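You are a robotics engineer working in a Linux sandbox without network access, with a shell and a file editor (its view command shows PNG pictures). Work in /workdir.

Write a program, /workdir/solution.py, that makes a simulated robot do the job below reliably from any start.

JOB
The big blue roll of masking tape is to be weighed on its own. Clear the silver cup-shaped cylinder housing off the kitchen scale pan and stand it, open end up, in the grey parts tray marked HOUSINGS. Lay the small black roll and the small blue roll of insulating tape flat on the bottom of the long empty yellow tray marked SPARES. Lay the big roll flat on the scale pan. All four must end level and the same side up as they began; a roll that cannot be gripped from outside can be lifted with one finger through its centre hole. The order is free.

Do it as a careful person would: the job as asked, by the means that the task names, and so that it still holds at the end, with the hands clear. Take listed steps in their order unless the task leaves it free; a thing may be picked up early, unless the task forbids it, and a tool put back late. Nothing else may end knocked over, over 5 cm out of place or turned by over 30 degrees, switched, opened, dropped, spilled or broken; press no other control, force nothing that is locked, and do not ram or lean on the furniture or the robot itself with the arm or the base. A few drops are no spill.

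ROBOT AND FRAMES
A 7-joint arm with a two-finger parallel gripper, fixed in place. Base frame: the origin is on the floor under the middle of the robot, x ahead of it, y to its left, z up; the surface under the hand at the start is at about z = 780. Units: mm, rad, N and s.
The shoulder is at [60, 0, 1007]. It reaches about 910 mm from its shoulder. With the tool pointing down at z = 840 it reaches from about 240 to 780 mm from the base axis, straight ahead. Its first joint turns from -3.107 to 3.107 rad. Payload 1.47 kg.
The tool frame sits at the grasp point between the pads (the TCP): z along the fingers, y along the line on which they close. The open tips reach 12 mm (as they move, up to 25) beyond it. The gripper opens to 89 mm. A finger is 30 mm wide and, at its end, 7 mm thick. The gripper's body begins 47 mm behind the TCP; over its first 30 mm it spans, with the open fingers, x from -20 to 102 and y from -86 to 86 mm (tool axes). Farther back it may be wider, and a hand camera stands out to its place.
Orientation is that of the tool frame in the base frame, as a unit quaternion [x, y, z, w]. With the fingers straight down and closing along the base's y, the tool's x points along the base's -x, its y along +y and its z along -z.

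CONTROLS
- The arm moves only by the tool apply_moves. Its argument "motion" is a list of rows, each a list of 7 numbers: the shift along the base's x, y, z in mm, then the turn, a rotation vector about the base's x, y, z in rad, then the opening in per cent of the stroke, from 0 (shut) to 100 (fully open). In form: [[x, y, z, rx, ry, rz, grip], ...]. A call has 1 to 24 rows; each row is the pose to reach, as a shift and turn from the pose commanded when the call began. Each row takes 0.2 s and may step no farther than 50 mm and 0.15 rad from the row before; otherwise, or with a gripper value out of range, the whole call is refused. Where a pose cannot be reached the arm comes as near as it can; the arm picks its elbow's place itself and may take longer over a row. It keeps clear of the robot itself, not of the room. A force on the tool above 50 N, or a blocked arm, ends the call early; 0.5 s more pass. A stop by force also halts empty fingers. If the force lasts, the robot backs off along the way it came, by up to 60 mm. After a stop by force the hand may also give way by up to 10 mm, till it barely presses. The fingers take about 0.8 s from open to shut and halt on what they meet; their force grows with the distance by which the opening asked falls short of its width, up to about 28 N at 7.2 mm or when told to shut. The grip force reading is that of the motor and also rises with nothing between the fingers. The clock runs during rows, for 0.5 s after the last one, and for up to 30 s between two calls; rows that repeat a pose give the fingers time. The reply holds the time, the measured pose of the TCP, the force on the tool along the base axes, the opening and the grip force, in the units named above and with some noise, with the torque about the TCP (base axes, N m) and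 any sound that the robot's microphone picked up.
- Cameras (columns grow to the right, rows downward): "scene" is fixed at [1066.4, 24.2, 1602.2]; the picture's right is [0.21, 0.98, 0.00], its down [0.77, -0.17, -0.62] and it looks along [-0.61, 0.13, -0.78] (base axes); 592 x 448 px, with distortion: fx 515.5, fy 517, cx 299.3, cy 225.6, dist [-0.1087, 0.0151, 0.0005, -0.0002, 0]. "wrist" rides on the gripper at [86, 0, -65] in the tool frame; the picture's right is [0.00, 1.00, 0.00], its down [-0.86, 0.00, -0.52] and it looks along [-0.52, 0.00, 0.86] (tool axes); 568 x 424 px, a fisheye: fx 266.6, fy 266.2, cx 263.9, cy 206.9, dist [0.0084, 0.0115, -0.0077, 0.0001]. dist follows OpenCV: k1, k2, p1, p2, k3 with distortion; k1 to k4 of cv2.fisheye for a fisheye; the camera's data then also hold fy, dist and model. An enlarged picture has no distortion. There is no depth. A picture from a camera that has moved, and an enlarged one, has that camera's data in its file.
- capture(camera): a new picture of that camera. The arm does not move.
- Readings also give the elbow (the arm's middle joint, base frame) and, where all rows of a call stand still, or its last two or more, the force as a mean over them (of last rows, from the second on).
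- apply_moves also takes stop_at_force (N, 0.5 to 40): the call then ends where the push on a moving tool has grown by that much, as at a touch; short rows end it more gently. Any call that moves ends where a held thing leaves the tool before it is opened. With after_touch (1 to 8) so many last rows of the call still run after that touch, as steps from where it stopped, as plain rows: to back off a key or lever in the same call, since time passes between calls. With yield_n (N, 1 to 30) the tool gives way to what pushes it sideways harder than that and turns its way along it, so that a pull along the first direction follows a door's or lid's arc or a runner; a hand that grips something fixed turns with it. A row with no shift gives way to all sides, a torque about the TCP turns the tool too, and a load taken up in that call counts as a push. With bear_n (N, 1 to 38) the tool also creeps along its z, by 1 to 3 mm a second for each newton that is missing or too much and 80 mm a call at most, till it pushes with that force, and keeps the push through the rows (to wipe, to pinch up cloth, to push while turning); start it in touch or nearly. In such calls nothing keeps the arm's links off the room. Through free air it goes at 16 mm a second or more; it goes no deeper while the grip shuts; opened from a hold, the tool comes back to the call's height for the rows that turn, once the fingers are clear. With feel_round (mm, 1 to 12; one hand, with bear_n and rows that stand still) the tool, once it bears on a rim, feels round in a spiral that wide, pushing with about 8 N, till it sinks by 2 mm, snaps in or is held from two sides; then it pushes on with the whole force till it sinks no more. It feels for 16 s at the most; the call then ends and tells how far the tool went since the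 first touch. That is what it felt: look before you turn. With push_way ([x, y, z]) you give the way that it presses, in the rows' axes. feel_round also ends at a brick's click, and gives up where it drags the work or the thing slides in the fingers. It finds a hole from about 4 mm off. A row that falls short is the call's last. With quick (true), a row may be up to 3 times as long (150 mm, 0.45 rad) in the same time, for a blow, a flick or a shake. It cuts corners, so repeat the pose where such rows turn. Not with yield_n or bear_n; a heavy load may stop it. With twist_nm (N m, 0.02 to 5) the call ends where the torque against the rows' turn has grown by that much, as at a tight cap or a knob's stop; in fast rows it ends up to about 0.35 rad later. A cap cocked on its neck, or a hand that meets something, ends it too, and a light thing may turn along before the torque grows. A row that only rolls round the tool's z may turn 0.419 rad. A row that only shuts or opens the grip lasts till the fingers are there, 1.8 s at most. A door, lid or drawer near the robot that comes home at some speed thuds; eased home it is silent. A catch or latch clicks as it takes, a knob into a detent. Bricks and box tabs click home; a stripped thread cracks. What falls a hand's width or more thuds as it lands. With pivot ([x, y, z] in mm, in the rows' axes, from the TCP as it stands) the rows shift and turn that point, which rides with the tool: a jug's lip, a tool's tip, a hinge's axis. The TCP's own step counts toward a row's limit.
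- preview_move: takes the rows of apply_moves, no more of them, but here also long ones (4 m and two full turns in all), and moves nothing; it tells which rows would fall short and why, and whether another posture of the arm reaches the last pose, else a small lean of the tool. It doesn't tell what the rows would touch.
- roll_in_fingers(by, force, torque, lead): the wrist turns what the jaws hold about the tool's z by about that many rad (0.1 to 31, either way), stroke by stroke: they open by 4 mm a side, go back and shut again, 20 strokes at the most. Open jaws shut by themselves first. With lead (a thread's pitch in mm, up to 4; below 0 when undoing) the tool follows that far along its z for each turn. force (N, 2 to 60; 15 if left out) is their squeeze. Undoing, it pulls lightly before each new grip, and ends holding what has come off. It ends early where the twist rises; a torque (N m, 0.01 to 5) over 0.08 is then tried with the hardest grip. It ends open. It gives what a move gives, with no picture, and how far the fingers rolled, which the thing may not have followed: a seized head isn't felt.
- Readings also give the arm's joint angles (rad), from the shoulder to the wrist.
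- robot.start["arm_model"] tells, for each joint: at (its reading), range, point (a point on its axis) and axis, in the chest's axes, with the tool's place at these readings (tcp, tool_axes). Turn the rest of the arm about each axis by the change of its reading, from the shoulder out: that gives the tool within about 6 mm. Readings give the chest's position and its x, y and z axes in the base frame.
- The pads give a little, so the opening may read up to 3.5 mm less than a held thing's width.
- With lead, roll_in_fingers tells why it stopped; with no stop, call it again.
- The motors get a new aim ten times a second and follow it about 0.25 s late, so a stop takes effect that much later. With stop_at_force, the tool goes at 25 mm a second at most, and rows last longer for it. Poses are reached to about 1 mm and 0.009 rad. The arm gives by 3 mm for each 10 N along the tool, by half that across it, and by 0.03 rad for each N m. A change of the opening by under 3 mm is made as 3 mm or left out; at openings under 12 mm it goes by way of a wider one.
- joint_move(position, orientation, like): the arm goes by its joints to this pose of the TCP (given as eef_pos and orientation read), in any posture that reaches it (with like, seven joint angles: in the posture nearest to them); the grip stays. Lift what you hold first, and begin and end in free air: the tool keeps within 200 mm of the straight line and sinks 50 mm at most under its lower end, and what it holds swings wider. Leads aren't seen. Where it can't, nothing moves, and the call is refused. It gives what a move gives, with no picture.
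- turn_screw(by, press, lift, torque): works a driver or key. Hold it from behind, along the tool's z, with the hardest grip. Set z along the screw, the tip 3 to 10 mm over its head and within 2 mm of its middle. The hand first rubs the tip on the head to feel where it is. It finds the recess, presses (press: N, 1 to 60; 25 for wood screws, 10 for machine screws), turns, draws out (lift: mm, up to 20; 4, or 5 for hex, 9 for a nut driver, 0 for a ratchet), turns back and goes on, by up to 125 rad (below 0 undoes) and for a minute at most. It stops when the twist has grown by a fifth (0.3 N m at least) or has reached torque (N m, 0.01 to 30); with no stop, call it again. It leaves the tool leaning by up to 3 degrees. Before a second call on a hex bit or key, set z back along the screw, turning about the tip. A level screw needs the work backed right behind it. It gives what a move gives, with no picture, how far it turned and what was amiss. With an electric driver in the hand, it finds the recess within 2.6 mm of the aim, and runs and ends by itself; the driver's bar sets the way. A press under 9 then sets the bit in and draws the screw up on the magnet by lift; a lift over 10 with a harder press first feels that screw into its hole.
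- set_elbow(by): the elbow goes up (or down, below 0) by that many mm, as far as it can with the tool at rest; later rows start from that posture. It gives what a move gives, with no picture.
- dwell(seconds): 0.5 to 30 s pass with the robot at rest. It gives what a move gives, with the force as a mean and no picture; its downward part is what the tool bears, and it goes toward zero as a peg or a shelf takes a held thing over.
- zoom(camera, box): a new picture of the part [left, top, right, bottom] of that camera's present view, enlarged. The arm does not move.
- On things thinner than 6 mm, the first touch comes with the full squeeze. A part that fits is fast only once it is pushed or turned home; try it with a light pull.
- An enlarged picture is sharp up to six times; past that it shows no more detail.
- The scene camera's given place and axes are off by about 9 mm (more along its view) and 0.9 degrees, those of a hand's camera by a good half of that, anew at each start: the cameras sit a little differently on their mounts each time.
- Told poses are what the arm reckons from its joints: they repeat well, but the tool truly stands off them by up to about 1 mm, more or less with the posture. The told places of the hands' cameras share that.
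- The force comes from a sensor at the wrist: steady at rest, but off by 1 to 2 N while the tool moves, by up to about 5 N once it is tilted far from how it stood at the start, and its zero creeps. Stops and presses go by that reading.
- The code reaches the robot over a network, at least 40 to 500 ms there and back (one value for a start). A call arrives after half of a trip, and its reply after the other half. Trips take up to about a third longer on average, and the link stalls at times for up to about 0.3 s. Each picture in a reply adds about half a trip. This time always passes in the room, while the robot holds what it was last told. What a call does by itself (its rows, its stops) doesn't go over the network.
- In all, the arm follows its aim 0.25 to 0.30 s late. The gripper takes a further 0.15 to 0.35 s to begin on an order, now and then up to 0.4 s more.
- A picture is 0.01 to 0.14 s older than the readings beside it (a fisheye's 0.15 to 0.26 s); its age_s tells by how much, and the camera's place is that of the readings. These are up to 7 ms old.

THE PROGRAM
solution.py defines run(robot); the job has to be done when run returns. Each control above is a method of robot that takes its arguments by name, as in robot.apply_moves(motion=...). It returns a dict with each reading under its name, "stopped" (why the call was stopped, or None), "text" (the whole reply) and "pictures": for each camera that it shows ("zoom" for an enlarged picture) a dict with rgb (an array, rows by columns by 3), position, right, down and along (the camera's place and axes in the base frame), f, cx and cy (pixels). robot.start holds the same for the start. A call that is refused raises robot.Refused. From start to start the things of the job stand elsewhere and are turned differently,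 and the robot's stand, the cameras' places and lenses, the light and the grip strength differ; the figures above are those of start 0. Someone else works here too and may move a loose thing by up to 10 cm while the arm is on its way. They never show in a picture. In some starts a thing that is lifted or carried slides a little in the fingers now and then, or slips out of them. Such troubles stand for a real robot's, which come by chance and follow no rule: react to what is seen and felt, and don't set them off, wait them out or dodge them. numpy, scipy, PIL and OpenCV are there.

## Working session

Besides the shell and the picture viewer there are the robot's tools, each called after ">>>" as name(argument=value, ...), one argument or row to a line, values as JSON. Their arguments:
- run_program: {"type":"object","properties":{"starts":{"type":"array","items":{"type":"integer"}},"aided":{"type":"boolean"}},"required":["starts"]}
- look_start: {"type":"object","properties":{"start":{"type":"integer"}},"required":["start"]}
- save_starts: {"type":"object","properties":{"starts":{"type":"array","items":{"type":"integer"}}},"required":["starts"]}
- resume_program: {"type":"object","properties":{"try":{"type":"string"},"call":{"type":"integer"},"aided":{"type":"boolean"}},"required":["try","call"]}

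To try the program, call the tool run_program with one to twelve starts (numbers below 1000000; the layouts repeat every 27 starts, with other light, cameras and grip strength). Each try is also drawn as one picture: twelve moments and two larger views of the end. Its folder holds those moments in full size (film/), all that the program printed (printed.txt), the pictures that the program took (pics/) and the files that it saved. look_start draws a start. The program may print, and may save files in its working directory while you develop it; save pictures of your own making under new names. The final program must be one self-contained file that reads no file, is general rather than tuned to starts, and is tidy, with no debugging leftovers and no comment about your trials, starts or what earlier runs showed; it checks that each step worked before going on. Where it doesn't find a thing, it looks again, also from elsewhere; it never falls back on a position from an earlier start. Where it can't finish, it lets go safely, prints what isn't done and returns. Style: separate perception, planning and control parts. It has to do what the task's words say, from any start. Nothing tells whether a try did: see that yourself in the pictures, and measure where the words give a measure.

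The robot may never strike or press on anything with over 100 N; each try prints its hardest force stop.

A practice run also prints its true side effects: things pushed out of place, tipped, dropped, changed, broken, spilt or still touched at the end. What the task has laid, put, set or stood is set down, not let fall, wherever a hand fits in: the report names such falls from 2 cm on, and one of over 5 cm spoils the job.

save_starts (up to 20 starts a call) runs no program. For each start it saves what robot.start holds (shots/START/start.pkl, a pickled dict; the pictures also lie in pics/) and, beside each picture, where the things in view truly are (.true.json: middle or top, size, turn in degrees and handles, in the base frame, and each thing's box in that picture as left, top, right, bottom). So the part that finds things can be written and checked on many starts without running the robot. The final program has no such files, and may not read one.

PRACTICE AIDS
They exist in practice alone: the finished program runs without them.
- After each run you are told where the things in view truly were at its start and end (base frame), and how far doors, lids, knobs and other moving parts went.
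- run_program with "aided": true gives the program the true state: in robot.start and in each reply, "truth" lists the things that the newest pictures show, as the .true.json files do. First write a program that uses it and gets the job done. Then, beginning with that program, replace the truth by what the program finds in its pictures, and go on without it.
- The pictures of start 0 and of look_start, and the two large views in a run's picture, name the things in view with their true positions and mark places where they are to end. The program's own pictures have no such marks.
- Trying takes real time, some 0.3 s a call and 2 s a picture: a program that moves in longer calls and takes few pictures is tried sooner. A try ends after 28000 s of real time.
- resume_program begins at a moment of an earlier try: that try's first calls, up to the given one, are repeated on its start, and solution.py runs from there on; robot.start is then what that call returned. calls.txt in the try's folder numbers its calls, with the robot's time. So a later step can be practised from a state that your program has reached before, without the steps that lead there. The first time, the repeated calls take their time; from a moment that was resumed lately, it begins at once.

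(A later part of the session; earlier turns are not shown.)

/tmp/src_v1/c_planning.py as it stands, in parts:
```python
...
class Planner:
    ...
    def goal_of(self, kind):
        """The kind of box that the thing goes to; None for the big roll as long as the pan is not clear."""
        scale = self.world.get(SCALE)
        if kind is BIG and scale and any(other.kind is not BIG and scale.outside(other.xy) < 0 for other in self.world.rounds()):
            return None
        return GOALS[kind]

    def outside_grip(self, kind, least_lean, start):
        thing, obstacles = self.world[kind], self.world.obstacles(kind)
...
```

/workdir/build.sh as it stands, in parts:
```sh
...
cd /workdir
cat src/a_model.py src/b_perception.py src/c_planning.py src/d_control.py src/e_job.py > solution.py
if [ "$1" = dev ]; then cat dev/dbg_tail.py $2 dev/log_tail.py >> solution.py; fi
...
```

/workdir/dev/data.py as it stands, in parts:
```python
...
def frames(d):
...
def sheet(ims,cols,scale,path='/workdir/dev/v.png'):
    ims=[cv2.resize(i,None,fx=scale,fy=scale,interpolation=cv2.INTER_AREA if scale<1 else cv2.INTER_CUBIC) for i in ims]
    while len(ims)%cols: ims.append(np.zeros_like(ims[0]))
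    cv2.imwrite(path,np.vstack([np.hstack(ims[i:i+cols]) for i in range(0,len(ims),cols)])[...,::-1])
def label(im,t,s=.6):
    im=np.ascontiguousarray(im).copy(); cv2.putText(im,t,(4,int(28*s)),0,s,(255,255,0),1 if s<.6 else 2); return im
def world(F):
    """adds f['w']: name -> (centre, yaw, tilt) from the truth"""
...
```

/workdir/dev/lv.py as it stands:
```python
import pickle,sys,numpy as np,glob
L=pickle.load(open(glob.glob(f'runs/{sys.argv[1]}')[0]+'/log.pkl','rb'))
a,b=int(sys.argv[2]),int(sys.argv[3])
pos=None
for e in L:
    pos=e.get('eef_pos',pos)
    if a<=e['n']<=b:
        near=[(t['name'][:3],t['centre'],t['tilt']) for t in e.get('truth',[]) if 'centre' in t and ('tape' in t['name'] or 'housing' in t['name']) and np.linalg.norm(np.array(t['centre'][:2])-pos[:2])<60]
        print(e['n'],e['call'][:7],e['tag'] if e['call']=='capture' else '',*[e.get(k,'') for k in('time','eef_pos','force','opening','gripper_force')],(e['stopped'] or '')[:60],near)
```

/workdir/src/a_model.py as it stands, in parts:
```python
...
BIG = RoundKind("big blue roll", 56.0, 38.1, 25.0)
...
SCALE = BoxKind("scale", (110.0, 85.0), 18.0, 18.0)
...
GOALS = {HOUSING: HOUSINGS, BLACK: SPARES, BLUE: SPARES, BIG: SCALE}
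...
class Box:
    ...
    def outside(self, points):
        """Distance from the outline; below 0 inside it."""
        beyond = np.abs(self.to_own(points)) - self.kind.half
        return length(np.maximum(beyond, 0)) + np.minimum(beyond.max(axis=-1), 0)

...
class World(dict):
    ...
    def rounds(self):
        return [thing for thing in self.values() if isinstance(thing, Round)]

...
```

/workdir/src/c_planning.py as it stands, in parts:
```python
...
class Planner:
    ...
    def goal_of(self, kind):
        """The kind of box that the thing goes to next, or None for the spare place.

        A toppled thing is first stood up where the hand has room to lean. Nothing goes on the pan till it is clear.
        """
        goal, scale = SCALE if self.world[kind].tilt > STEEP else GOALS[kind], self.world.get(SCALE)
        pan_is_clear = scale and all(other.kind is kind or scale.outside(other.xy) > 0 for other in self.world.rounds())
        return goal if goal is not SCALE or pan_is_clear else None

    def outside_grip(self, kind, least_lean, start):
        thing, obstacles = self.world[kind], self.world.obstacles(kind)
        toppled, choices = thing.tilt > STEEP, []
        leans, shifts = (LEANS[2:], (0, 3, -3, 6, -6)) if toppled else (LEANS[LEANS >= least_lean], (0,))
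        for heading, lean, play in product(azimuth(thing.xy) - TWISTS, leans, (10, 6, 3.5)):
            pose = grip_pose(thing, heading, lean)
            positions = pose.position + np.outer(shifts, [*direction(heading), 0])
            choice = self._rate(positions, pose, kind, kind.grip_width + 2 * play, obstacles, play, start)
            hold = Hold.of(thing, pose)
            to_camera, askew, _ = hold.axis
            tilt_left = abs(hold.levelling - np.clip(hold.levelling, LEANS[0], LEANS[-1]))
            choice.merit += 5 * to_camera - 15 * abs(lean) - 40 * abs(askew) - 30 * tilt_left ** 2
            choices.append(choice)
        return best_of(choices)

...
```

>>> run_program(
  starts=[4,9,13,15,17,11,5,12],
  aided=true,
)

```text
start 4: the program ran to its end; ended at 245 s after 154 calls; force stops 0; side effects: housing silver tipped; cylinder housing was let fall 3 cm into its place; picture: runs/012_start4/film.png
truly, at the start (base frame, mm): cylinder housing middle [462.0, 132.0, 810.0], turned -146.0 degrees; housings tray top [715.0, 65.0, 783.0], turned -90.0 degrees; insulating tape middle [518.0, 215.0, 807.0], turned -90.0 degrees; spares tray top [464.0, -98.0, 783.0], turned 65.0 degrees; insulating tape middle [520.0, 400.0, 789.0], turned -90.0 degrees; masking tape middle [520.0, 400.0, 792.0], turned -90.0 degrees; kitchen scale pan top [538.0, 180.0, 798.0], turned -90.0 degrees; kitchen scale tare button middle [434.0, 125.0, 799.0], slid to -0.0 (shut 0.0, open 2.0); kitchen scale middle [520.0, 180.0, 789.0], turned -90.0 degrees; capacitor middle [692.0, 352.0, 796.0], turned -87.0 degrees; two-pole terminal block middle [730.0, 297.0, 787.0], turned -65.0 degrees; relay middle [692.0, 427.0, 791.0], turned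 -87.0 degrees
truly, at the end (base frame, mm): cylinder housing middle [593.0, 60.0, 800.0], turned -178.0 degrees; housings tray top [715.0, 65.0, 783.0], turned -90.0 degrees; insulating tape middle [518.0, 215.0, 807.0], turned -90.0 degrees; spares tray top [464.0, -98.0, 783.0], turned 65.0 degrees; insulating tape middle [520.0, 400.0, 789.0], turned -90.0 degrees; masking tape middle [520.0, 400.0, 792.0], turned -90.0 degrees; kitchen scale pan top [538.0, 180.0, 798.0], turned -90.0 degrees; hose offcut middle [696.0, -312.0, 787.0], turned -80.0 degrees; hose offcut middle [708.0, -358.0, 787.0], turned -30.0 degrees; parts tray middle [718.0, -338.0, 794.0], turned -90.0 degrees; coil spring middle [694.0, -230.0, 792.0], turned -70.0 degrees; parts tray middle [464.0, -98.0, 792.0], turned 65.0 degrees; hose offcut middle [744.0, -329.0, 787.0], turned 20.0 degrees; coil spring middle [694.0, -181.0, 792.0], turned -90.0 degrees; coil spring middle [732.0, -238.0, 792.0], turned -30.0 degrees; parts tray middle [714.0, -215.0, 788.0], turned -90.0 degrees
truly, parts that move: kitchen scale tare button slides from 0 (shut) to 2 (open) mm: -0 at the start, -0 to -0 on the way, -0 at the end; test ram slides from 0 (shut) to 98 (open) mm: 0 at the start, 0 to 0 on the way, 0 at the end; relay test button slides from 0 (shut) to 4 (open) mm: -0 at the start, -0 to -0 on the way, -0 at the end; cap feed button slides from 0 (shut) to 4 (open) mm: -0 at the start, -0 to -0 on the way, -0 at the end
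The silver housing: it slipped out of the fingers.
  [56] heard click
The silver housing: it slipped out of the fingers.
  [81] DROP silver housing [590.  96. 836.] -> [593.0, 60.0, 800.0] 90
The silver housing: it slipped out of the fingers.
The search failed: the silver housing was not found.
Not done: the silver housing does not lie level in its place (HOUSINGS tray).
Not done: the small black roll does not lie level in its place (SPARES tray).
Not done: the small blue roll does not lie level in its place (SPARES tray).
Not done: the big blue roll does not lie level in its place (scale).

start 9: the program ran to its end; ended at 399 s after 216 calls; force stops 0; side effects: housing silver tipped; picture: runs/012_start9/film.png
truly, at the start (base frame, mm): cylinder housing middle [532.0, 174.0, 810.0], turned -19.0 degrees; housings tray top [665.0, 115.0, 783.0], turned -90.0 degrees; insulating tape middle [468.0, 265.0, 807.0], turned -90.0 degrees; spares tray top [489.0, -209.0, 783.0], turned 19.0 degrees; insulating tape middle [470.0, 450.0, 789.0], turned -90.0 degrees; masking tape middle [470.0, 450.0, 792.0], turned -90.0 degrees; kitchen scale pan top [488.0, 230.0, 798.0], turned -90.0 degrees; kitchen scale middle [470.0, 230.0, 789.0], turned -90.0 degrees; kitchen scale tare button middle [384.0, 175.0, 799.0], slid to -0.0 (shut 0.0, open 2.0); capacitor middle [642.0, 402.0, 796.0], turned -87.0 degrees; relay middle [642.0, 477.0, 791.0], turned -87.0 degrees; circuit board middle [655.0, 440.0, 783.0], turned -87.0 degrees; three-pole terminal block middle [674.0, 438.0, 791.0], turned -87.0 degrees; two-pole terminal block middle [680.0, 347.0, 787.0], turned -65.0 degrees; plug-in relay middle [702.0, 245.0, 789.0], turned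 -70.0 degrees
truly, at the end (base frame, mm): cylinder housing middle [551.0, 375.0, 792.0], turned 4.0 degrees; housings tray top [668.0, 114.0, 783.0], turned -92.0 degrees; insulating tape middle [468.0, 265.0, 807.0], turned -90.0 degrees; spares tray top [489.0, -209.0, 783.0], turned 19.0 degrees; insulating tape middle [470.0, 450.0, 789.0], turned -90.0 degrees; masking tape middle [470.0, 448.0, 792.0], turned -90.0 degrees; kitchen scale pan top [488.0, 230.0, 798.0], turned -90.0 degrees; parts tray middle [489.0, -209.0, 792.0], turned 19.0 degrees; hose offcut middle [658.0, -308.0, 787.0], turned -30.0 degrees; hose offcut middle [646.0, -262.0, 787.0], turned -80.0 degrees; parts tray middle [668.0, -288.0, 794.0], turned -90.0 degrees; hose offcut middle [694.0, -279.0, 787.0], turned 20.0 degrees; coil spring middle [644.0, -180.0, 792.0], turned -70.0 degrees; coil spring middle [682.0, -188.0, 792.0], turned -30.0 degrees; parts tray middle [664.0, -165.0, 788.0], turned -90.0 degrees; coil spring middle [644.0, -131.0, 792.0], turned -90.0 degrees
truly, parts that move: kitchen scale tare button slides from 0 (shut) to 2 (open) mm: -0 at the start, -0 to -0 on the way, -0 at the end; test ram slides from 0 (shut) to 98 (open) mm: 0 at the start, 0 to 0 on the way, 0 at the end; relay test button slides from 0 (shut) to 4 (open) mm: -0 at the start, -0 to -0 on the way, -0 at the end; cap feed button slides from 0 (shut) to 4 (open) mm: -0 at the start, -0 to -0 on the way, -0 at the end; emergency stop knob slides from 0 (shut) to 8 (open) mm: 0 at the start, 0 to 0 on the way, 0 at the end; test button slides from 0 (shut) to 4 (open) mm: -0 at the start, -0 to -0 on the way, -0 at the end
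  [46] DROP silver housing [590. 190. 839.] -> [592.0, 189.0, 803.0] 49
The silver housing: it slipped out of the fingers.
  [122] DROP silver housing [500. 440. 841.] -> [488.0, 440.0, 814.0] 13
The silver housing: it slipped out of the fingers.
  [147] DROP silver housing [549. 328. 837.] -> [551.0, 375.0, 792.0] 180
The silver housing: it slipped out of the fingers.
The search failed: the silver housing was not found.
Not done: the silver housing does not lie level in its place (HOUSINGS tray).
Not done: the small black roll does not lie level in its place (SPARES tray).
Not done: the small blue roll does not lie level in its place (SPARES tray).
Not done: the big blue roll does not lie level in its place (scale).

start 13: the program ran to its end; ended at 225 s after 112 calls; force stops 0; side effects: housing silver tipped; cylinder housing was let fall 2 cm into its place; picture: runs/012_start13/film.png
truly, at the start (base frame, mm): cylinder housing middle [593.0, 155.0, 810.0], turned -116.0 degrees; housings tray top [715.0, 65.0, 783.0], turned -90.0 degrees; insulating tape middle [518.0, 215.0, 807.0], turned -90.0 degrees; spares tray top [502.0, -259.0, 783.0], turned 52.0 degrees; insulating tape middle [520.0, 400.0, 789.0], turned -90.0 degrees; masking tape middle [520.0, 400.0, 792.0], turned -90.0 degrees; kitchen scale pan top [538.0, 180.0, 798.0], turned -90.0 degrees; kitchen scale middle [520.0, 180.0, 789.0], turned -90.0 degrees; kitchen scale tare button middle [434.0, 125.0, 799.0], slid to -0.0 (shut 0.0, open 2.0); capacitor middle [692.0, 352.0, 796.0], turned -87.0 degrees; relay middle [692.0, 427.0, 791.0], turned -87.0 degrees; circuit board middle [705.0, 390.0, 783.0], turned -87.0 degrees; two-pole terminal block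 middle [730.0, 297.0, 787.0], turned -65.0 degrees; three-pole terminal block middle [724.0, 388.0, 791.0], turned -87.0 degrees; plug-in relay middle [752.0, 194.0, 789.0], turned -70.0 degrees; plug-in relay middle [771.0, 156.0, 789.0], turned -105.0 degrees
truly, at the end (base frame, mm): cylinder housing middle [714.0, 79.0, 804.0], turned -81.0 degrees; housings tray top [715.0, 65.0, 783.0], turned -90.0 degrees; insulating tape middle [518.0, 215.0, 807.0], turned -90.0 degrees; spares tray top [502.0, -259.0, 783.0], turned 52.0 degrees; insulating tape middle [520.0, 400.0, 789.0], turned -90.0 degrees; masking tape middle [520.0, 400.0, 792.0], turned -90.0 degrees; kitchen scale pan top [538.0, 180.0, 798.0], turned -90.0 degrees; parts tray middle [502.0, -259.0, 792.0], turned 52.0 degrees; hose offcut middle [696.0, -312.0, 787.0], turned -80.0 degrees; hose offcut middle [708.0, -358.0, 787.0], turned -30.0 degrees; parts tray middle [718.0, -338.0, 794.0], turned -90.0 degrees; coil spring middle [694.0, -230.0, 792.0], turned -70.0 degrees; hose offcut middle [744.0, -329.0, 787.0], turned 20.0 degrees; coil spring middle [694.0, -181.0, 792.0], turned -90.0 degrees; coil spring middle [732.0, -238.0, 792.0], turned -30.0 degrees; parts tray middle [714.0, -215.0, 788.0], turned -90.0 degrees
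truly, parts that move: kitchen scale tare button slides from 0 (shut) to 2 (open) mm: -0 at the start, -0 to -0 on the way, -0 at the end; relay test button slides from 0 (shut) to 4 (open) mm: -0 at the start, -0 to -0 on the way, -0 at the end; test ram slides from 0 (shut) to 98 (open) mm: 0 at the start, 0 to 0 on the way, 0 at the end; cap feed button slides from 0 (shut) to 4 (open) mm: -0 at the start, -0 to -0 on the way, -0 at the end
  [43] DROP silver housing [681. 110. 842.] -> [714.0, 79.0, 804.0] 90
The silver housing: it slipped out of the fingers.
The search failed: the silver housing was not found.
Not done: the silver housing does not lie level in its place (HOUSINGS tray).
Not done: the small black roll does not lie level in its place (SPARES tray).
Not done: the small blue roll does not lie level in its place (SPARES tray).
Not done: the big blue roll does not lie level in its place (scale).

start 15: the program ran to its end; ended at 185 s after 109 calls; force stops 0; side effects: none; picture: runs/012_start15/film.png
truly, at the start (base frame, mm): cylinder housing middle [606.0, 258.0, 810.0], turned -62.0 degrees; housings tray top [715.0, 115.0, 783.0], turned -90.0 degrees; insulating tape middle [518.0, 265.0, 807.0], turned -90.0 degrees; spares tray top [514.0, -142.0, 783.0], turned 120.0 degrees; insulating tape middle [520.0, 450.0, 789.0], turned -90.0 degrees; masking tape middle [520.0, 450.0, 792.0], turned -90.0 degrees; kitchen scale pan top [538.0, 230.0, 798.0], turned -90.0 degrees; kitchen scale tare button middle [434.0, 175.0, 799.0], slid to -0.0 (shut 0.0, open 2.0); kitchen scale middle [520.0, 230.0, 789.0], turned -90.0 degrees; capacitor middle [692.0, 402.0, 796.0], turned -87.0 degrees
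truly, at the end (base frame, mm): cylinder housing middle [715.0, 140.0, 796.0], turned 43.0 degrees; housings tray top [714.0, 115.0, 783.0], turned -90.0 degrees; insulating tape middle [518.0, 265.0, 807.0], turned -90.0 degrees; spares tray top [514.0, -142.0, 783.0], turned 120.0 degrees; insulating tape middle [520.0, 450.0, 789.0], turned -90.0 degrees; masking tape middle [520.0, 450.0, 792.0], turned -90.0 degrees; kitchen scale pan top [538.0, 230.0, 798.0], turned -90.0 degrees; test ram middle [855.0, 115.0, 933.0], slid to 0.0 (shut 0.0, open 98.0); parts tray middle [714.0, 115.0, 791.0], turned -90.0 degrees; cylinder housing middle [692.0, 68.0, 796.0], turned -16.0 degrees; plug-in relay middle [771.0, 206.0, 789.0], turned -105.0 degrees; relay test button middle [811.0, 204.0, 801.0], slid to -0.0 (shut 0.0, open 4.0); plug-in relay middle [752.0, 244.0, 789.0], turned -70.0 degrees; piston middle [692.0, 1.0, 794.0], turned -90.0 degrees; piston middle [732.0, 1.0, 794.0], turned -90.0 degrees; cap feed button middle [868.0, 10.0, 848.0], slid to -0.0 (shut 0.0, open 4.0)
truly, parts that move: kitchen scale tare button slides from 0 (shut) to 2 (open) mm: -0 at the start, -0 to -0 on the way, -0 at the end; relay test button slides from 0 (shut) to 4 (open) mm: -0 at the start, -0 to -0 on the way, -0 at the end; test ram slides from 0 (shut) to 98 (open) mm: 0 at the start, 0 to 0 on the way, 0 at the end; cap feed button slides from 0 (shut) to 4 (open) mm: -0 at the start, -0 to -0 on the way, -0 at the end
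  [46] DROP silver housing [675. 188. 841.] -> [674.0, 186.0, 814.0] 0
The silver housing: it slipped out of the fingers.
  [74] DROP silver housing [687. 176. 841.] -> [688.0, 165.0, 805.0] 30
The silver housing: it slipped out of the fingers.
Not done: the small black roll does not lie level in its place (SPARES tray).
Not done: the small blue roll does not lie level in its place (SPARES tray).
Not done: the big blue roll does not lie level in its place (scale).

start 17: the program ran to its end; ended at 174 s after 111 calls; force stops 0; side effects: housing silver tipped; cylinder housing was let fall 3 cm into its place; picture: runs/012_start17/film.png
truly, at the start (base frame, mm): cylinder housing middle [600.0, 243.0, 810.0], turned -90.0 degrees; housings tray top [715.0, 165.0, 783.0], turned -90.0 degrees; insulating tape middle [518.0, 315.0, 807.0], turned -90.0 degrees; spares tray top [469.0, 34.0, 783.0], turned 16.0 degrees; insulating tape middle [520.0, 500.0, 789.0], turned -90.0 degrees; masking tape middle [520.0, 500.0, 792.0], turned -90.0 degrees; kitchen scale pan top [538.0, 280.0, 798.0], turned -90.0 degrees; parts tray middle [469.0, 34.0, 792.0], turned 16.0 degrees; kitchen scale tare button middle [434.0, 225.0, 799.0], slid to -0.0 (shut 0.0, open 2.0); kitchen scale middle [520.0, 280.0, 789.0], turned -90.0 degrees; piston middle [692.0, 51.0, 794.0], turned -90.0 degrees; cylinder housing middle [692.0, 118.0, 796.0], turned -16.0 degrees; piston middle [692.0, 15.0, 794.0], turned -90.0 degrees; piston middle [692.0, -21.0, 794.0], turned -90.0 degrees; parts tray middle [712.0, 15.0, 788.0], turned -90.0 degrees; coil spring middle [694.0, -81.0, 792.0], turned -90.0 degrees
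truly, at the end (base frame, mm): cylinder housing middle [659.0, 248.0, 800.0], turned -96.0 degrees; housings tray top [718.0, 164.0, 783.0], turned -92.0 degrees; insulating tape middle [518.0, 315.0, 807.0], turned -90.0 degrees; spares tray top [469.0, 34.0, 783.0], turned 16.0 degrees; insulating tape middle [520.0, 500.0, 789.0], turned -90.0 degrees; masking tape middle [520.0, 500.0, 792.0], turned -90.0 degrees; kitchen scale pan top [538.0, 280.0, 798.0], turned -90.0 degrees; hose offcut middle [708.0, -258.0, 787.0], turned -30.0 degrees; hose offcut middle [696.0, -212.0, 787.0], turned -80.0 degrees; parts tray middle [718.0, -238.0, 794.0], turned -90.0 degrees; hose offcut middle [744.0, -229.0, 787.0], turned 20.0 degrees; coil spring middle [694.0, -130.0, 792.0], turned -70.0 degrees; coil spring middle [732.0, -138.0, 792.0], turned -30.0 degrees; parts tray middle [714.0, -115.0, 788.0], turned -90.0 degrees; coil spring middle [694.0, -81.0, 792.0], turned -90.0 degrees; coil spring middle [732.0, -89.0, 792.0], turned -50.0 degrees
truly, parts that move: kitchen scale tare button slides from 0 (shut) to 2 (open) mm: -0 at the start, -0 to -0 on the way, -0 at the end; test ram slides from 0 (shut) to 98 (open) mm: 0 at the start, 0 to 0 on the way, 0 at the end; relay test button slides from 0 (shut) to 4 (open) mm: -0 at the start, -0 to -0 on the way, -0 at the end; cap feed button slides from 0 (shut) to 4 (open) mm: -0 at the start, -0 to -0 on the way, -0 at the end; emergency stop knob slides from 0 (shut) to 8 (open) mm: 0 at the start, 0 to 0 on the way, 0 at the end
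  [42] DROP silver housing [650. 216. 840.] -> [659.0, 248.0, 800.0] 90
The silver housing: it slipped out of the fingers.
The search failed: the silver housing was not found.
Not done: the silver housing does not lie level in its place (HOUSINGS tray).
Not done: the small black roll does not lie level in its place (SPARES tray).
Not done: the small blue roll does not lie level in its place (SPARES tray).
Not done: the big blue roll does not lie level in its place (scale).

start 11: the program ran to its end; ended at 192 s after 118 calls; force stops 0; side effects: housing silver tipped; picture: runs/012_start11/film.png
truly, at the start (base frame, mm): cylinder housing middle [637.0, 281.0, 810.0], turned 89.0 degrees; housings tray top [765.0, 115.0, 783.0], turned -90.0 degrees; insulating tape middle [568.0, 265.0, 807.0], turned -90.0 degrees; spares tray top [539.0, -98.0, 783.0], turned 146.0 degrees; insulating tape middle [570.0, 450.0, 789.0], turned -90.0 degrees; masking tape middle [570.0, 450.0, 792.0], turned -90.0 degrees; kitchen scale pan top [588.0, 230.0, 798.0], turned -90.0 degrees; parts tray middle [539.0, -98.0, 792.0], turned 146.0 degrees; coil spring middle [744.0, -180.0, 792.0], turned -70.0 degrees; coil spring middle [744.0, -131.0, 792.0], turned -90.0 degrees; piston middle [742.0, -71.0, 794.0], turned -90.0 degrees; parts tray middle [764.0, -165.0, 788.0], turned -90.0 degrees; piston middle [742.0, -35.0, 794.0], turned -90.0 degrees; kitchen scale tare button middle [484.0, 175.0, 799.0], slid to -0.0 (shut 0.0, open 2.0); coil spring middle [782.0, -188.0, 792.0], turned -30.0 degrees; coil spring middle [782.0, -139.0, 792.0], turned -50.0 degrees
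truly, at the end (base frame, mm): cylinder housing middle [714.0, 220.0, 800.0], turned -178.0 degrees; housings tray top [765.0, 115.0, 783.0], turned -90.0 degrees; insulating tape middle [568.0, 265.0, 807.0], turned -90.0 degrees; spares tray top [539.0, -98.0, 783.0], turned 146.0 degrees; insulating tape middle [570.0, 450.0, 789.0], turned -90.0 degrees; masking tape middle [570.0, 450.0, 792.0], turned -90.0 degrees; kitchen scale pan top [588.0, 230.0, 798.0], turned -90.0 degrees; parts tray middle [539.0, -98.0, 792.0], turned 146.0 degrees; hose offcut middle [758.0, -308.0, 787.0], turned -30.0 degrees; hose offcut middle [746.0, -262.0, 787.0], turned -80.0 degrees; parts tray middle [768.0, -288.0, 794.0], turned -90.0 degrees; hose offcut middle [794.0, -279.0, 787.0], turned 20.0 degrees; coil spring middle [782.0, -188.0, 792.0], turned -30.0 degrees; parts tray middle [764.0, -165.0, 788.0], turned -90.0 degrees
truly, parts that move: kitchen scale tare button slides from 0 (shut) to 2 (open) mm: -0 at the start, -0 to -0 on the way, -0 at the end; test ram slides from 0 (shut) to 98 (open) mm: 0 at the start, 0 to 0 on the way, 0 at the end; relay test button slides from 0 (shut) to 4 (open) mm: -0 at the start, -0 to -0 on the way, -0 at the end
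  [48] DROP silver housing [714. 192. 841.] -> [714.0, 220.0, 800.0] 90
The silver housing: it slipped out of the fingers.
The search failed: the silver housing was not found.
Not done: the silver housing does not lie level in its place (HOUSINGS tray).
Not done: the small black roll does not lie level in its place (SPARES tray).
Not done: the small blue roll does not lie level in its place (SPARES tray).
Not done: the big blue roll does not lie level in its place (scale).

start 5: the program ran to its end; ended at 241 s after 128 calls; force stops 0; side effects: none; picture: runs/012_start5/film.png
truly, at the start (base frame, mm): cylinder housing middle [477.0, 173.0, 810.0], turned 172.0 degrees; housings tray top [715.0, 115.0, 783.0], turned -90.0 degrees; insulating tape middle [518.0, 265.0, 807.0], turned -90.0 degrees; spares tray top [522.0, -101.0, 783.0], turned 167.0 degrees; insulating tape middle [520.0, 450.0, 789.0], turned -90.0 degrees; masking tape middle [520.0, 450.0, 792.0], turned -90.0 degrees; kitchen scale pan top [538.0, 230.0, 798.0], turned -90.0 degrees; parts tray middle [522.0, -101.0, 792.0], turned 167.0 degrees; piston middle [692.0, -71.0, 794.0], turned -90.0 degrees; piston middle [692.0, -35.0, 794.0], turned -90.0 degrees; piston middle [692.0, 1.0, 794.0], turned -90.0 degrees; coil spring middle [694.0, -131.0, 792.0], turned -90.0 degrees; parts tray middle [712.0, -35.0, 788.0], turned -90.0 degrees; cylinder housing middle [692.0, 68.0, 796.0], turned -16.0 degrees; piston middle [732.0, -35.0, 794.0], turned -90.0 degrees; coil spring middle [694.0, -180.0, 792.0], turned -70.0 degrees
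truly, at the end (base frame, mm): cylinder housing middle [722.0, 147.0, 796.0], turned 12.0 degrees; housings tray top [719.0, 113.0, 783.0], turned -91.0 degrees; insulating tape middle [518.0, 265.0, 807.0], turned -90.0 degrees; spares tray top [522.0, -101.0, 783.0], turned 167.0 degrees; insulating tape middle [520.0, 450.0, 789.0], turned -90.0 degrees; masking tape middle [520.0, 450.0, 792.0], turned -90.0 degrees; kitchen scale pan top [538.0, 230.0, 798.0], turned -90.0 degrees; test ram middle [855.0, 115.0, 933.0], slid to 0.0 (shut 0.0, open 98.0); cylinder housing middle [694.0, 67.0, 796.0], turned -17.0 degrees; parts tray middle [719.0, 113.0, 791.0], turned -91.0 degrees; plug-in relay middle [771.0, 206.0, 789.0], turned -105.0 degrees; relay test button middle [811.0, 204.0, 801.0], slid to -0.0 (shut 0.0, open 4.0); plug-in relay middle [752.0, 244.0, 789.0], turned -70.0 degrees; piston middle [692.0, 1.0, 794.0], turned -90.0 degrees; piston middle [732.0, 1.0, 794.0], turned -90.0 degrees; cap feed button middle [868.0, 10.0, 848.0], slid to -0.0 (shut 0.0, open 4.0)
truly, parts that move: kitchen scale tare button slides from 0 (shut) to 2 (open) mm: -0 at the start, -0 to -0 on the way, -0 at the end; test ram slides from 0 (shut) to 98 (open) mm: 0 at the start, 0 to 0 on the way, 0 at the end; cap feed button slides from 0 (shut) to 4 (open) mm: -0 at the start, -0 to -0 on the way, -0 at the end; relay test button slides from 0 (shut) to 4 (open) mm: -0 at the start, -0 to -0 on the way, -0 at the end
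  [46] DROP silver housing [663. 144. 835.] -> [650.0, 136.0, 803.0] 45
The silver housing: it slipped out of the fingers.
The silver housing: it could not be set down.
Not done: the small black roll does not lie level in its place (SPARES tray).
Not done: the small blue roll does not lie level in its place (SPARES tray).
Not done: the big blue roll does not lie level in its place (scale).

start 12: the program ran to its end; ended at 187 s after 114 calls; force stops 0; side effects: housing silver tipped; picture: runs/012_start12/film.png
truly, at the start (base frame, mm): cylinder housing middle [463.0, 179.0, 810.0], turned 169.0 degrees; housings tray top [507.0, 47.0, 783.0], turned 35.0 degrees; insulating tape middle [518.0, 265.0, 807.0], turned -90.0 degrees; spares tray top [568.0, -191.0, 783.0], turned -87.0 degrees; insulating tape middle [520.0, 450.0, 789.0], turned -90.0 degrees; masking tape middle [520.0, 450.0, 792.0], turned -90.0 degrees; kitchen scale pan top [538.0, 230.0, 798.0], turned -90.0 degrees; parts tray middle [507.0, 47.0, 791.0], turned 35.0 degrees; kitchen scale tare button middle [434.0, 175.0, 799.0], slid to -0.0 (shut 0.0, open 2.0); cylinder housing middle [559.0, 55.0, 796.0], turned 109.0 degrees; kitchen scale middle [520.0, 230.0, 789.0], turned -90.0 degrees; parts tray middle [568.0, -191.0, 792.0], turned -87.0 degrees; piston middle [692.0, 1.0, 794.0], turned -90.0 degrees; piston middle [692.0, -35.0, 794.0], turned -90.0 degrees; piston middle [692.0, -71.0, 794.0], turned -90.0 degrees; parts tray middle [712.0, -35.0, 788.0], turned -90.0 degrees
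truly, at the end (base frame, mm): housings tray top [507.0, 47.0, 783.0], turned 35.0 degrees; insulating tape middle [518.0, 265.0, 807.0], turned -90.0 degrees; spares tray top [568.0, -191.0, 783.0], turned -87.0 degrees; insulating tape middle [520.0, 450.0, 789.0], turned -90.0 degrees; masking tape middle [520.0, 450.0, 792.0], turned -90.0 degrees; kitchen scale pan top [538.0, 230.0, 798.0], turned -90.0 degrees; parts tray middle [568.0, -191.0, 792.0], turned -87.0 degrees; hose offcut middle [708.0, -308.0, 787.0], turned -30.0 degrees; hose offcut middle [696.0, -262.0, 787.0], turned -80.0 degrees; parts tray middle [718.0, -288.0, 794.0], turned -90.0 degrees; coil spring middle [694.0, -180.0, 792.0], turned -70.0 degrees; hose offcut middle [744.0, -279.0, 787.0], turned 20.0 degrees; parts tray middle [714.0, -165.0, 788.0], turned -90.0 degrees; piston middle [692.0, -71.0, 794.0], turned -90.0 degrees
truly, parts that move: kitchen scale tare button slides from 0 (shut) to 2 (open) mm: -0 at the start, -0 to -0 on the way, -0 at the end; test ram slides from 0 (shut) to 98 (open) mm: 0 at the start, 0 to 0 on the way, 0 at the end; cap feed button slides from 0 (shut) to 4 (open) mm: -0 at the start, -0 to -0 on the way, -0 at the end; relay test button slides from 0 (shut) to 4 (open) mm: -0 at the start, -0 to -0 on the way, -0 at the end; emergency stop knob slides from 0 (shut) to 8 (open) mm: 0 at the start, 0 to 0 on the way, 0 at the end; test button slides from 0 (shut) to 4 (open) mm: -0 at the start, -0 to -0 on the way, -0 at the end
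  [44] heard thud
  [45] DROP silver housing [492. 105. 842.] -> [156.0, -258.0, 46.0] 88
The silver housing: it slipped out of the fingers.
The search failed: the silver housing was not found.
Not done: the silver housing does not lie level in its place (HOUSINGS tray).
Not done: the small black roll does not lie level in its place (SPARES tray).
Not done: the small blue roll does not lie level in its place (SPARES tray).
Not done: the big blue roll does not lie level in its place (scale).
```

```bash
cd /workdir; sed -n '12,60p' runs/012_start4/notes.txt | grep -v None | cut -c1-170; python3 dev/lv.py 012_start4 40 60 | cut -c1-230
```

```text
[19] note silver housing: ('q0.75 sh1.00', [461.7, 133.9, 823.0], 0.0)
[22] note HOUSINGS tray: ('q0.73 sh1.00', [714.7, 66.0, 802.0], 89.6)
[25] note SPARES tray: ('q0.80 sh0.93', [464.6, -96.6, 804.0], 64.3)
[25] survey : {'big blue roll': [519.5, 400.3], 'small black roll': [515.4, 217.2], 'small blue roll': [518.8, 400.9], 'scale': [519.4, 179.6], 'silver housing': [461.7, 
[28] note HOUSINGS tray: ('q0.73 sh1.00', [715.0, 65.8, 802.0], 89.6)
[28] note black housing: ('q0.57 sh1.00', [691.6, 18.3, 808.0], 0.0)
[31] note silver housing: ('q0.70 sh1.00', [462.4, 133.0, 823.0], 0.0)
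[31] note small black roll: ('q0.94 sh0.62', [518.4, 215.0, 817.0], 0.0)
[32] _hover silver housing: ([462.4, 133.0, 824.3], 'twist -0.35 lean 0.00 op 60')
[35] note silver housing: ('q0.58 sh1.00', [464.2, 134.1, 824.5], 2.2)
[36] _grip_outside silver housing: ([2.4, 0.0, 12.6], 'depth 23.6 tilt 2.2 op 39.7')
[41] back_off : 
[44] note silver housing: ('q0.75 sh1.00', [461.6, 135.5, 823.0], 0.0)
[44] note small black roll: ('q0.94 sh0.66', [518.6, 215.3, 817.0], 0.0)
[47] note HOUSINGS tray: ('q0.74 sh1.00', [715.2, 66.0, 802.0], 89.6)
[47] note black housing: ('q0.57 sh1.00', [691.7, 18.5, 808.0], 0.0)
[50] note silver housing: ('q0.68 sh1.00', [461.8, 135.5, 823.0], 0.0)
[50] note small black roll: ('q0.94 sh0.64', [518.6, 215.1, 817.0], 0.0)
[51] _hover silver housing: ([461.8, 135.5, 824.3], 'twist -0.44 lean 0.00 op 60')
[54] note silver housing: ('q0.58 sh1.00', [463.3, 136.5, 824.6], 2.2)
[55] _grip_outside silver housing: ([1.9, 0.0, 12.2], 'depth 24.0 tilt 2.2 op 40.0')
[60] back_off : 
[63] note silver housing: ('q0.70 sh1.00', [455.1, 131.7, 823.0], 0.0)
[63] note small black roll: ('q0.93 sh0.71', [518.5, 215.2, 817.0], 0.0)
[66] note HOUSINGS tray: ('q0.72 sh1.00', [715.3, 66.0, 802.0], 89.7)
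[66] note black housing: ('q0.55 sh1.00', [691.8, 18.5, 808.0], 0.0)
[69] note silver housing: ('q0.71 sh1.00', [456.4, 132.7, 826.1], 4.2)
[70] _hover silver housing: ([455.5, 133.1, 828.5], 'twist 0.52 lean 0.00 op 60')
[73] note silver housing: ('q0.69 sh1.00', [455.8, 131.6, 824.7], 5.0)
[74] _grip_outside silver housing: ([-0.1, 0.0, 16.6], 'depth 19.6 tilt 4.9 op 40.0')
[77] _see_hold : ([-0.7, -0.0, 17.1], 'depth 19.0 tilt 5.3 op 40.0')
[85] back_off : 
40 apply_m  59.8 [461.7, 132.4, 853.2] [0.3, -0.2, -0.1] 9.9 0.0  [('cyl', [462.0, 135.0, 810.0], 0)]
41 apply_m  60.9 [461.9, 132.4, 875.1] [0.2, -0.1, -0.1] 9.9 0.0  [('cyl', [462.0, 135.0, 810.0], 0)]
42 apply_m  63.3 [478.4, 91.6, 930.3] [-0.1, -0.1, -0.1] 89.0 0.0  [('cyl', [462.0, 135.0, 810.0], 0)]
43 dwell  64.4 [478.2, 91.8, 930.1] [0.0, 0.0, -0.3] 89.0 0.1  [('cyl', [462.0, 135.0, 810.0], 0)]
44 capture locate silver housing       [('cyl', [462.0, 135.0, 810.0], 0)]
45 apply_m  66.7 [689.5, 21.3, 930.5] [-0.1, -0.3, -0.8] 89.0 0.1  [('cyl', [692.0, 18.0, 796.0], 0)]
46 dwell  67.8 [689.4, 20.9, 930.6] [0.0, -0.2, -0.2] 89.0 0.0  [('cyl', [692.0, 18.0, 796.0], 0)]
47 capture locate HOUSINGS tray       [('cyl', [692.0, 18.0, 796.0], 0)]
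48 apply_m  71.8 [461.3, 135.5, 875.0] [-0.1, 0.1, -0.2] 59.5 0.0  [('cyl', [462.0, 135.0, 810.0], 0)]
49 dwell  72.9 [461.6, 135.3, 875.1] [0.2, 0.0, -0.3] 59.5 0.0  [('cyl', [462.0, 135.0, 810.0], 0)]
50 capture _hover silver housing       [('cyl', [462.0, 135.0, 810.0], 0)]
51 apply_m  74.3 [461.6, 135.3, 875.1] [0.2, 0.1, -0.3] 59.5 0.1  [('cyl', [462.0, 135.0, 810.0], 0)]
52 apply_m  77.6 [462.0, 135.7, 824.0] [0.3, -0.1, -0.2] 59.5 0.1  [('cyl', [462.0, 135.0, 810.0], 0)]
53 dwell  78.7 [461.9, 135.7, 824.2] [0.2, -0.1, -0.1] 59.5 0.0  [('cyl', [462.0, 135.0, 810.0], 0)]
54 capture _grip_outside silver housing       [('cyl', [462.0, 135.0, 810.0], 0)]
55 apply_m  80.8 [461.9, 135.8, 824.3] [0.2, 0.1, -0.1] 40.0 26.7  [('cyl', [461.0, 135.0, 811.0], 0)]
56 apply_m  82.0 [461.7, 134.8, 853.3] [0.1, -0.2, -0.3] 34.9 1.7  [('cyl', [455.0, 131.0, 812.0], 5)]
57 dwell  83.1 [461.6, 134.8, 853.3] [0.2, 0.3, -0.4] 0.0 22.6  [('cyl', [454.0, 131.0, 812.0], 4)]
58 capture _see_hold        [('cyl', [454.0, 131.0, 812.0], 4)]
59 apply_m  84.8 [461.7, 134.8, 853.3] [0.2, 0.1, -0.2] 9.9 0.1  [('cyl', [454.0, 131.0, 812.0], 4)]
60 apply_m  85.8 [462.1, 134.3, 875.4] [0.7, -0.4, -0.5] 9.9 0.1  [('cyl', [454.0, 131.0, 812.0], 4)]
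```

```bash
cd /workdir; for s in 9 5; do echo == $s; awk -F'[][]' '$2>45' runs/012_start$s/notes.txt | grep -v None | grep -v 'note \(small\|black\|big\|HOUS\|scale\)' | cut -c1-150 | head -50; done
```

```text
== 9
[50] back_off : 
[74] note silver housing: ('q0.52 sh1.00', [598.6, 190.2, 810.4], 69.2)
[104] note silver housing: ('q0.84 sh1.00', [601.2, 190.0, 811.9], 49.6)
[107] note silver housing: ('q0.78 sh1.00', [601.4, 188.8, 812.8], 36.3)
[108] _hover silver housing: ([594.1, 189.5, 825.4], 'twist 0.44 lean 0.00 op 60')
[111] note silver housing: ('q0.70 sh1.00', [602.1, 188.9, 812.2], 51.3)
[112] _grip_outside silver housing: ([-2.0, 0.0, 21.1], 'depth 12.6 tilt 51.1 op 39.7')
[115] _see_hold : ([-0.5, 0.2, 19.7], 'depth 14.5 tilt 53.6 op 39.7')
[116] _carry_over : ([486.8, 435.9, 806.6], 'twist 0.49 lean -0.80')
[118] _see_hold : ([0.6, 1.5, 20.1], 'depth 15.0 tilt 10.1 op 39.7')
[126] back_off : 
[129] note silver housing: ('q0.80 sh1.00', [483.0, 448.2, 824.8], 1.5)
[135] note silver housing: ('q0.85 sh1.00', [481.9, 447.8, 824.9], 0.7)
[136] _hover silver housing: ([481.9, 447.6, 826.2], 'twist -2.09 lean 0.00 op 60')
[139] note silver housing: ('q0.77 sh1.00', [482.0, 447.8, 824.4], 0.3)
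[140] _grip_outside silver housing: ([1.0, 0.0, 17.2], 'depth 19.1 tilt 0.3 op 40.0')
[143] _see_hold : ([1.8, -0.4, 16.2], 'depth 20.0 tilt 1.2 op 40.0')
[151] back_off : 
[215] back_off : 
== 5
[50] back_off : 
[53] note silver housing: ('q0.80 sh1.00', [641.3, 136.3, 813.5], 45.6)
[56] note silver housing: ('q0.81 sh1.00', [640.6, 136.1, 813.2], 47.1)
[62] note silver housing: ('q0.78 sh1.00', [641.0, 135.7, 813.2], 44.7)
[63] _hover silver housing: ([643.9, 136.7, 821.6], 'twist -2.70 lean -0.30 op 60')
[66] note silver housing: ('q0.69 sh1.00', [641.0, 135.8, 813.3], 44.3)
[67] _grip_outside silver housing: ([-11.1, 0.0, 14.6], 'depth 7.3 tilt 44.3 op 39.7')
[70] _see_hold : ([-10.9, 1.1, 15.0], 'depth 7.0 tilt 44.9 op 39.7')
[71] _carry_over : ([552.0, 436.8, 810.8], 'twist -1.71 lean -0.80')
[73] _see_hold : ([-11.2, 1.1, 15.0], 'depth 6.8 tilt 17.1 op 39.7')
[74] _carry_over : ([551.9, 436.9, 810.9], 'twist -1.71 lean -0.80')
[75] _lower : foot-floor 22.5 force [0.2, 0.8, -0.2]
[76] _carry_over : ([549.2, 456.8, 810.9], 'twist -0.81 lean -0.80')
[78] _see_hold : ([-10.8, 0.3, 14.8], 'depth 6.6 tilt 18.3 op 39.7')
[79] _carry_over : ([550.0, 456.6, 810.6], 'twist -0.81 lean -0.80')
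[80] _lower : foot-floor 26.3 force [-0.1, 0.1, 0.5]
[81] _carry_over : ([547.8, 458.0, 810.6], 'twist 0.07 lean -0.80')
[83] _see_hold : ([-10.6, 0.7, 14.8], 'depth 6.7 tilt 19.4 op 39.7')
[84] _carry_over : ([547.4, 458.2, 810.4], 'twist 0.07 lean -0.80')
[85] _lower : foot-floor 26.2 force [0.2, -0.3, 1.1]
[86] _carry_over : ([547.1, 439.6, 810.4], 'twist 0.48 lean -0.80')
[88] _see_hold : ([-10.1, 0.7, 14.6], 'depth 7.2 tilt 20.1 op 39.7')
[89] _carry_over : ([546.8, 439.6, 809.9], 'twist 0.48 lean -0.80')
[90] _lower : foot-floor 26.3 force [0.2, -0.6, 0.7]
[91] _carry_over : ([486.8, 439.6, 809.9], 'twist 0.55 lean -0.80')
[93] _see_hold : ([-10.8, 0.9, 15.1], 'depth 6.5 tilt 19.8 op 39.7')
[94] _carry_over : ([486.9, 439.8, 810.7], 'twist 0.55 lean -0.80')
[95] _lower : foot-floor 20.5 force [0.4, -0.1, 0.7]
[98] _lower : foot-floor 0.6 force [0.1, 0.4, 0.2]
[100] back_off : 
[103] note silver housing: ('q0.79 sh1.00', [642.0, 133.7, 813.7], 44.0)
[109] note silver housing: ('q0.80 sh1.00', [642.9, 133.6, 813.1], 41.5)
[110] _hover silver housing: ([651.2, 133.5, 827.6], 'twist -2.71 lean 0.00 op 60')
[113] note silver housing: ('q0.71 sh1.00', [642.6, 133.7, 812.9], 41.4)
[114] _grip_outside silver housing: ([0.0, 0.0, 24.1], 'depth 12.3 tilt 41.6 op 40.7')
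[117] _see_hold : ([-0.5, 0.8, 24.1], 'depth 11.8 tilt 43.4 op 40.7')
[118] _carry_over HOUSINGS tray: ([714.5, 133.2, 813.5], 'twist -0.76 lean -0.75')
[120] _see_hold : ([-0.3, 2.1, 24.3], 'depth 11.4 tilt 14.9 op 40.7')
[121] _carry_over HOUSINGS tray: ([711.5, 134.4, 812.6], 'twist -0.67 lean -0.80')
[122] _lower : foot-floor -1.0 force [0.5, 0.0, -0.2]
[127] note silver housing: ('q0.78 sh1.00', [721.9, 147.5, 808.0], 0.0)
[127] back_off : 
```

```bash
cd /workdir; python3 - <<'E'
from dev.ed import sub
s=open('src/c_planning.py').read()
a=s.index('        """The kind of box that the thing goes to next'); b=s.index('    def outside_grip')
s=s[:a]+'''        """The kind of box that the thing goes to; None for the big roll as long as the pan is not clear."""
        scale = self.world.get(SCALE)
        if kind is BIG and scale and any(other.kind is not BIG and scale.outside(other.xy) < 0 for other in self.world.rounds()):
            return None
        return GOALS[kind]

'''+s[b:]
open('src/c_planning.py','w').write(s)
E
cd dev; python3 - <<'E'
from data import *
ims=[]
for r in ('012_start17','012_start13'):
    F=[f for f in frames('/workdir/runs/'+r) if 'housing' in f['tag'] and 'locate' in f['tag']]
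    for f in F[4:12:1][1:7]:
        ims.append(label(f['pic']['rgb'],f"{r} {f['n']}",.5))
sheet(ims,4,.7)
E
```

```text
(no output)
```

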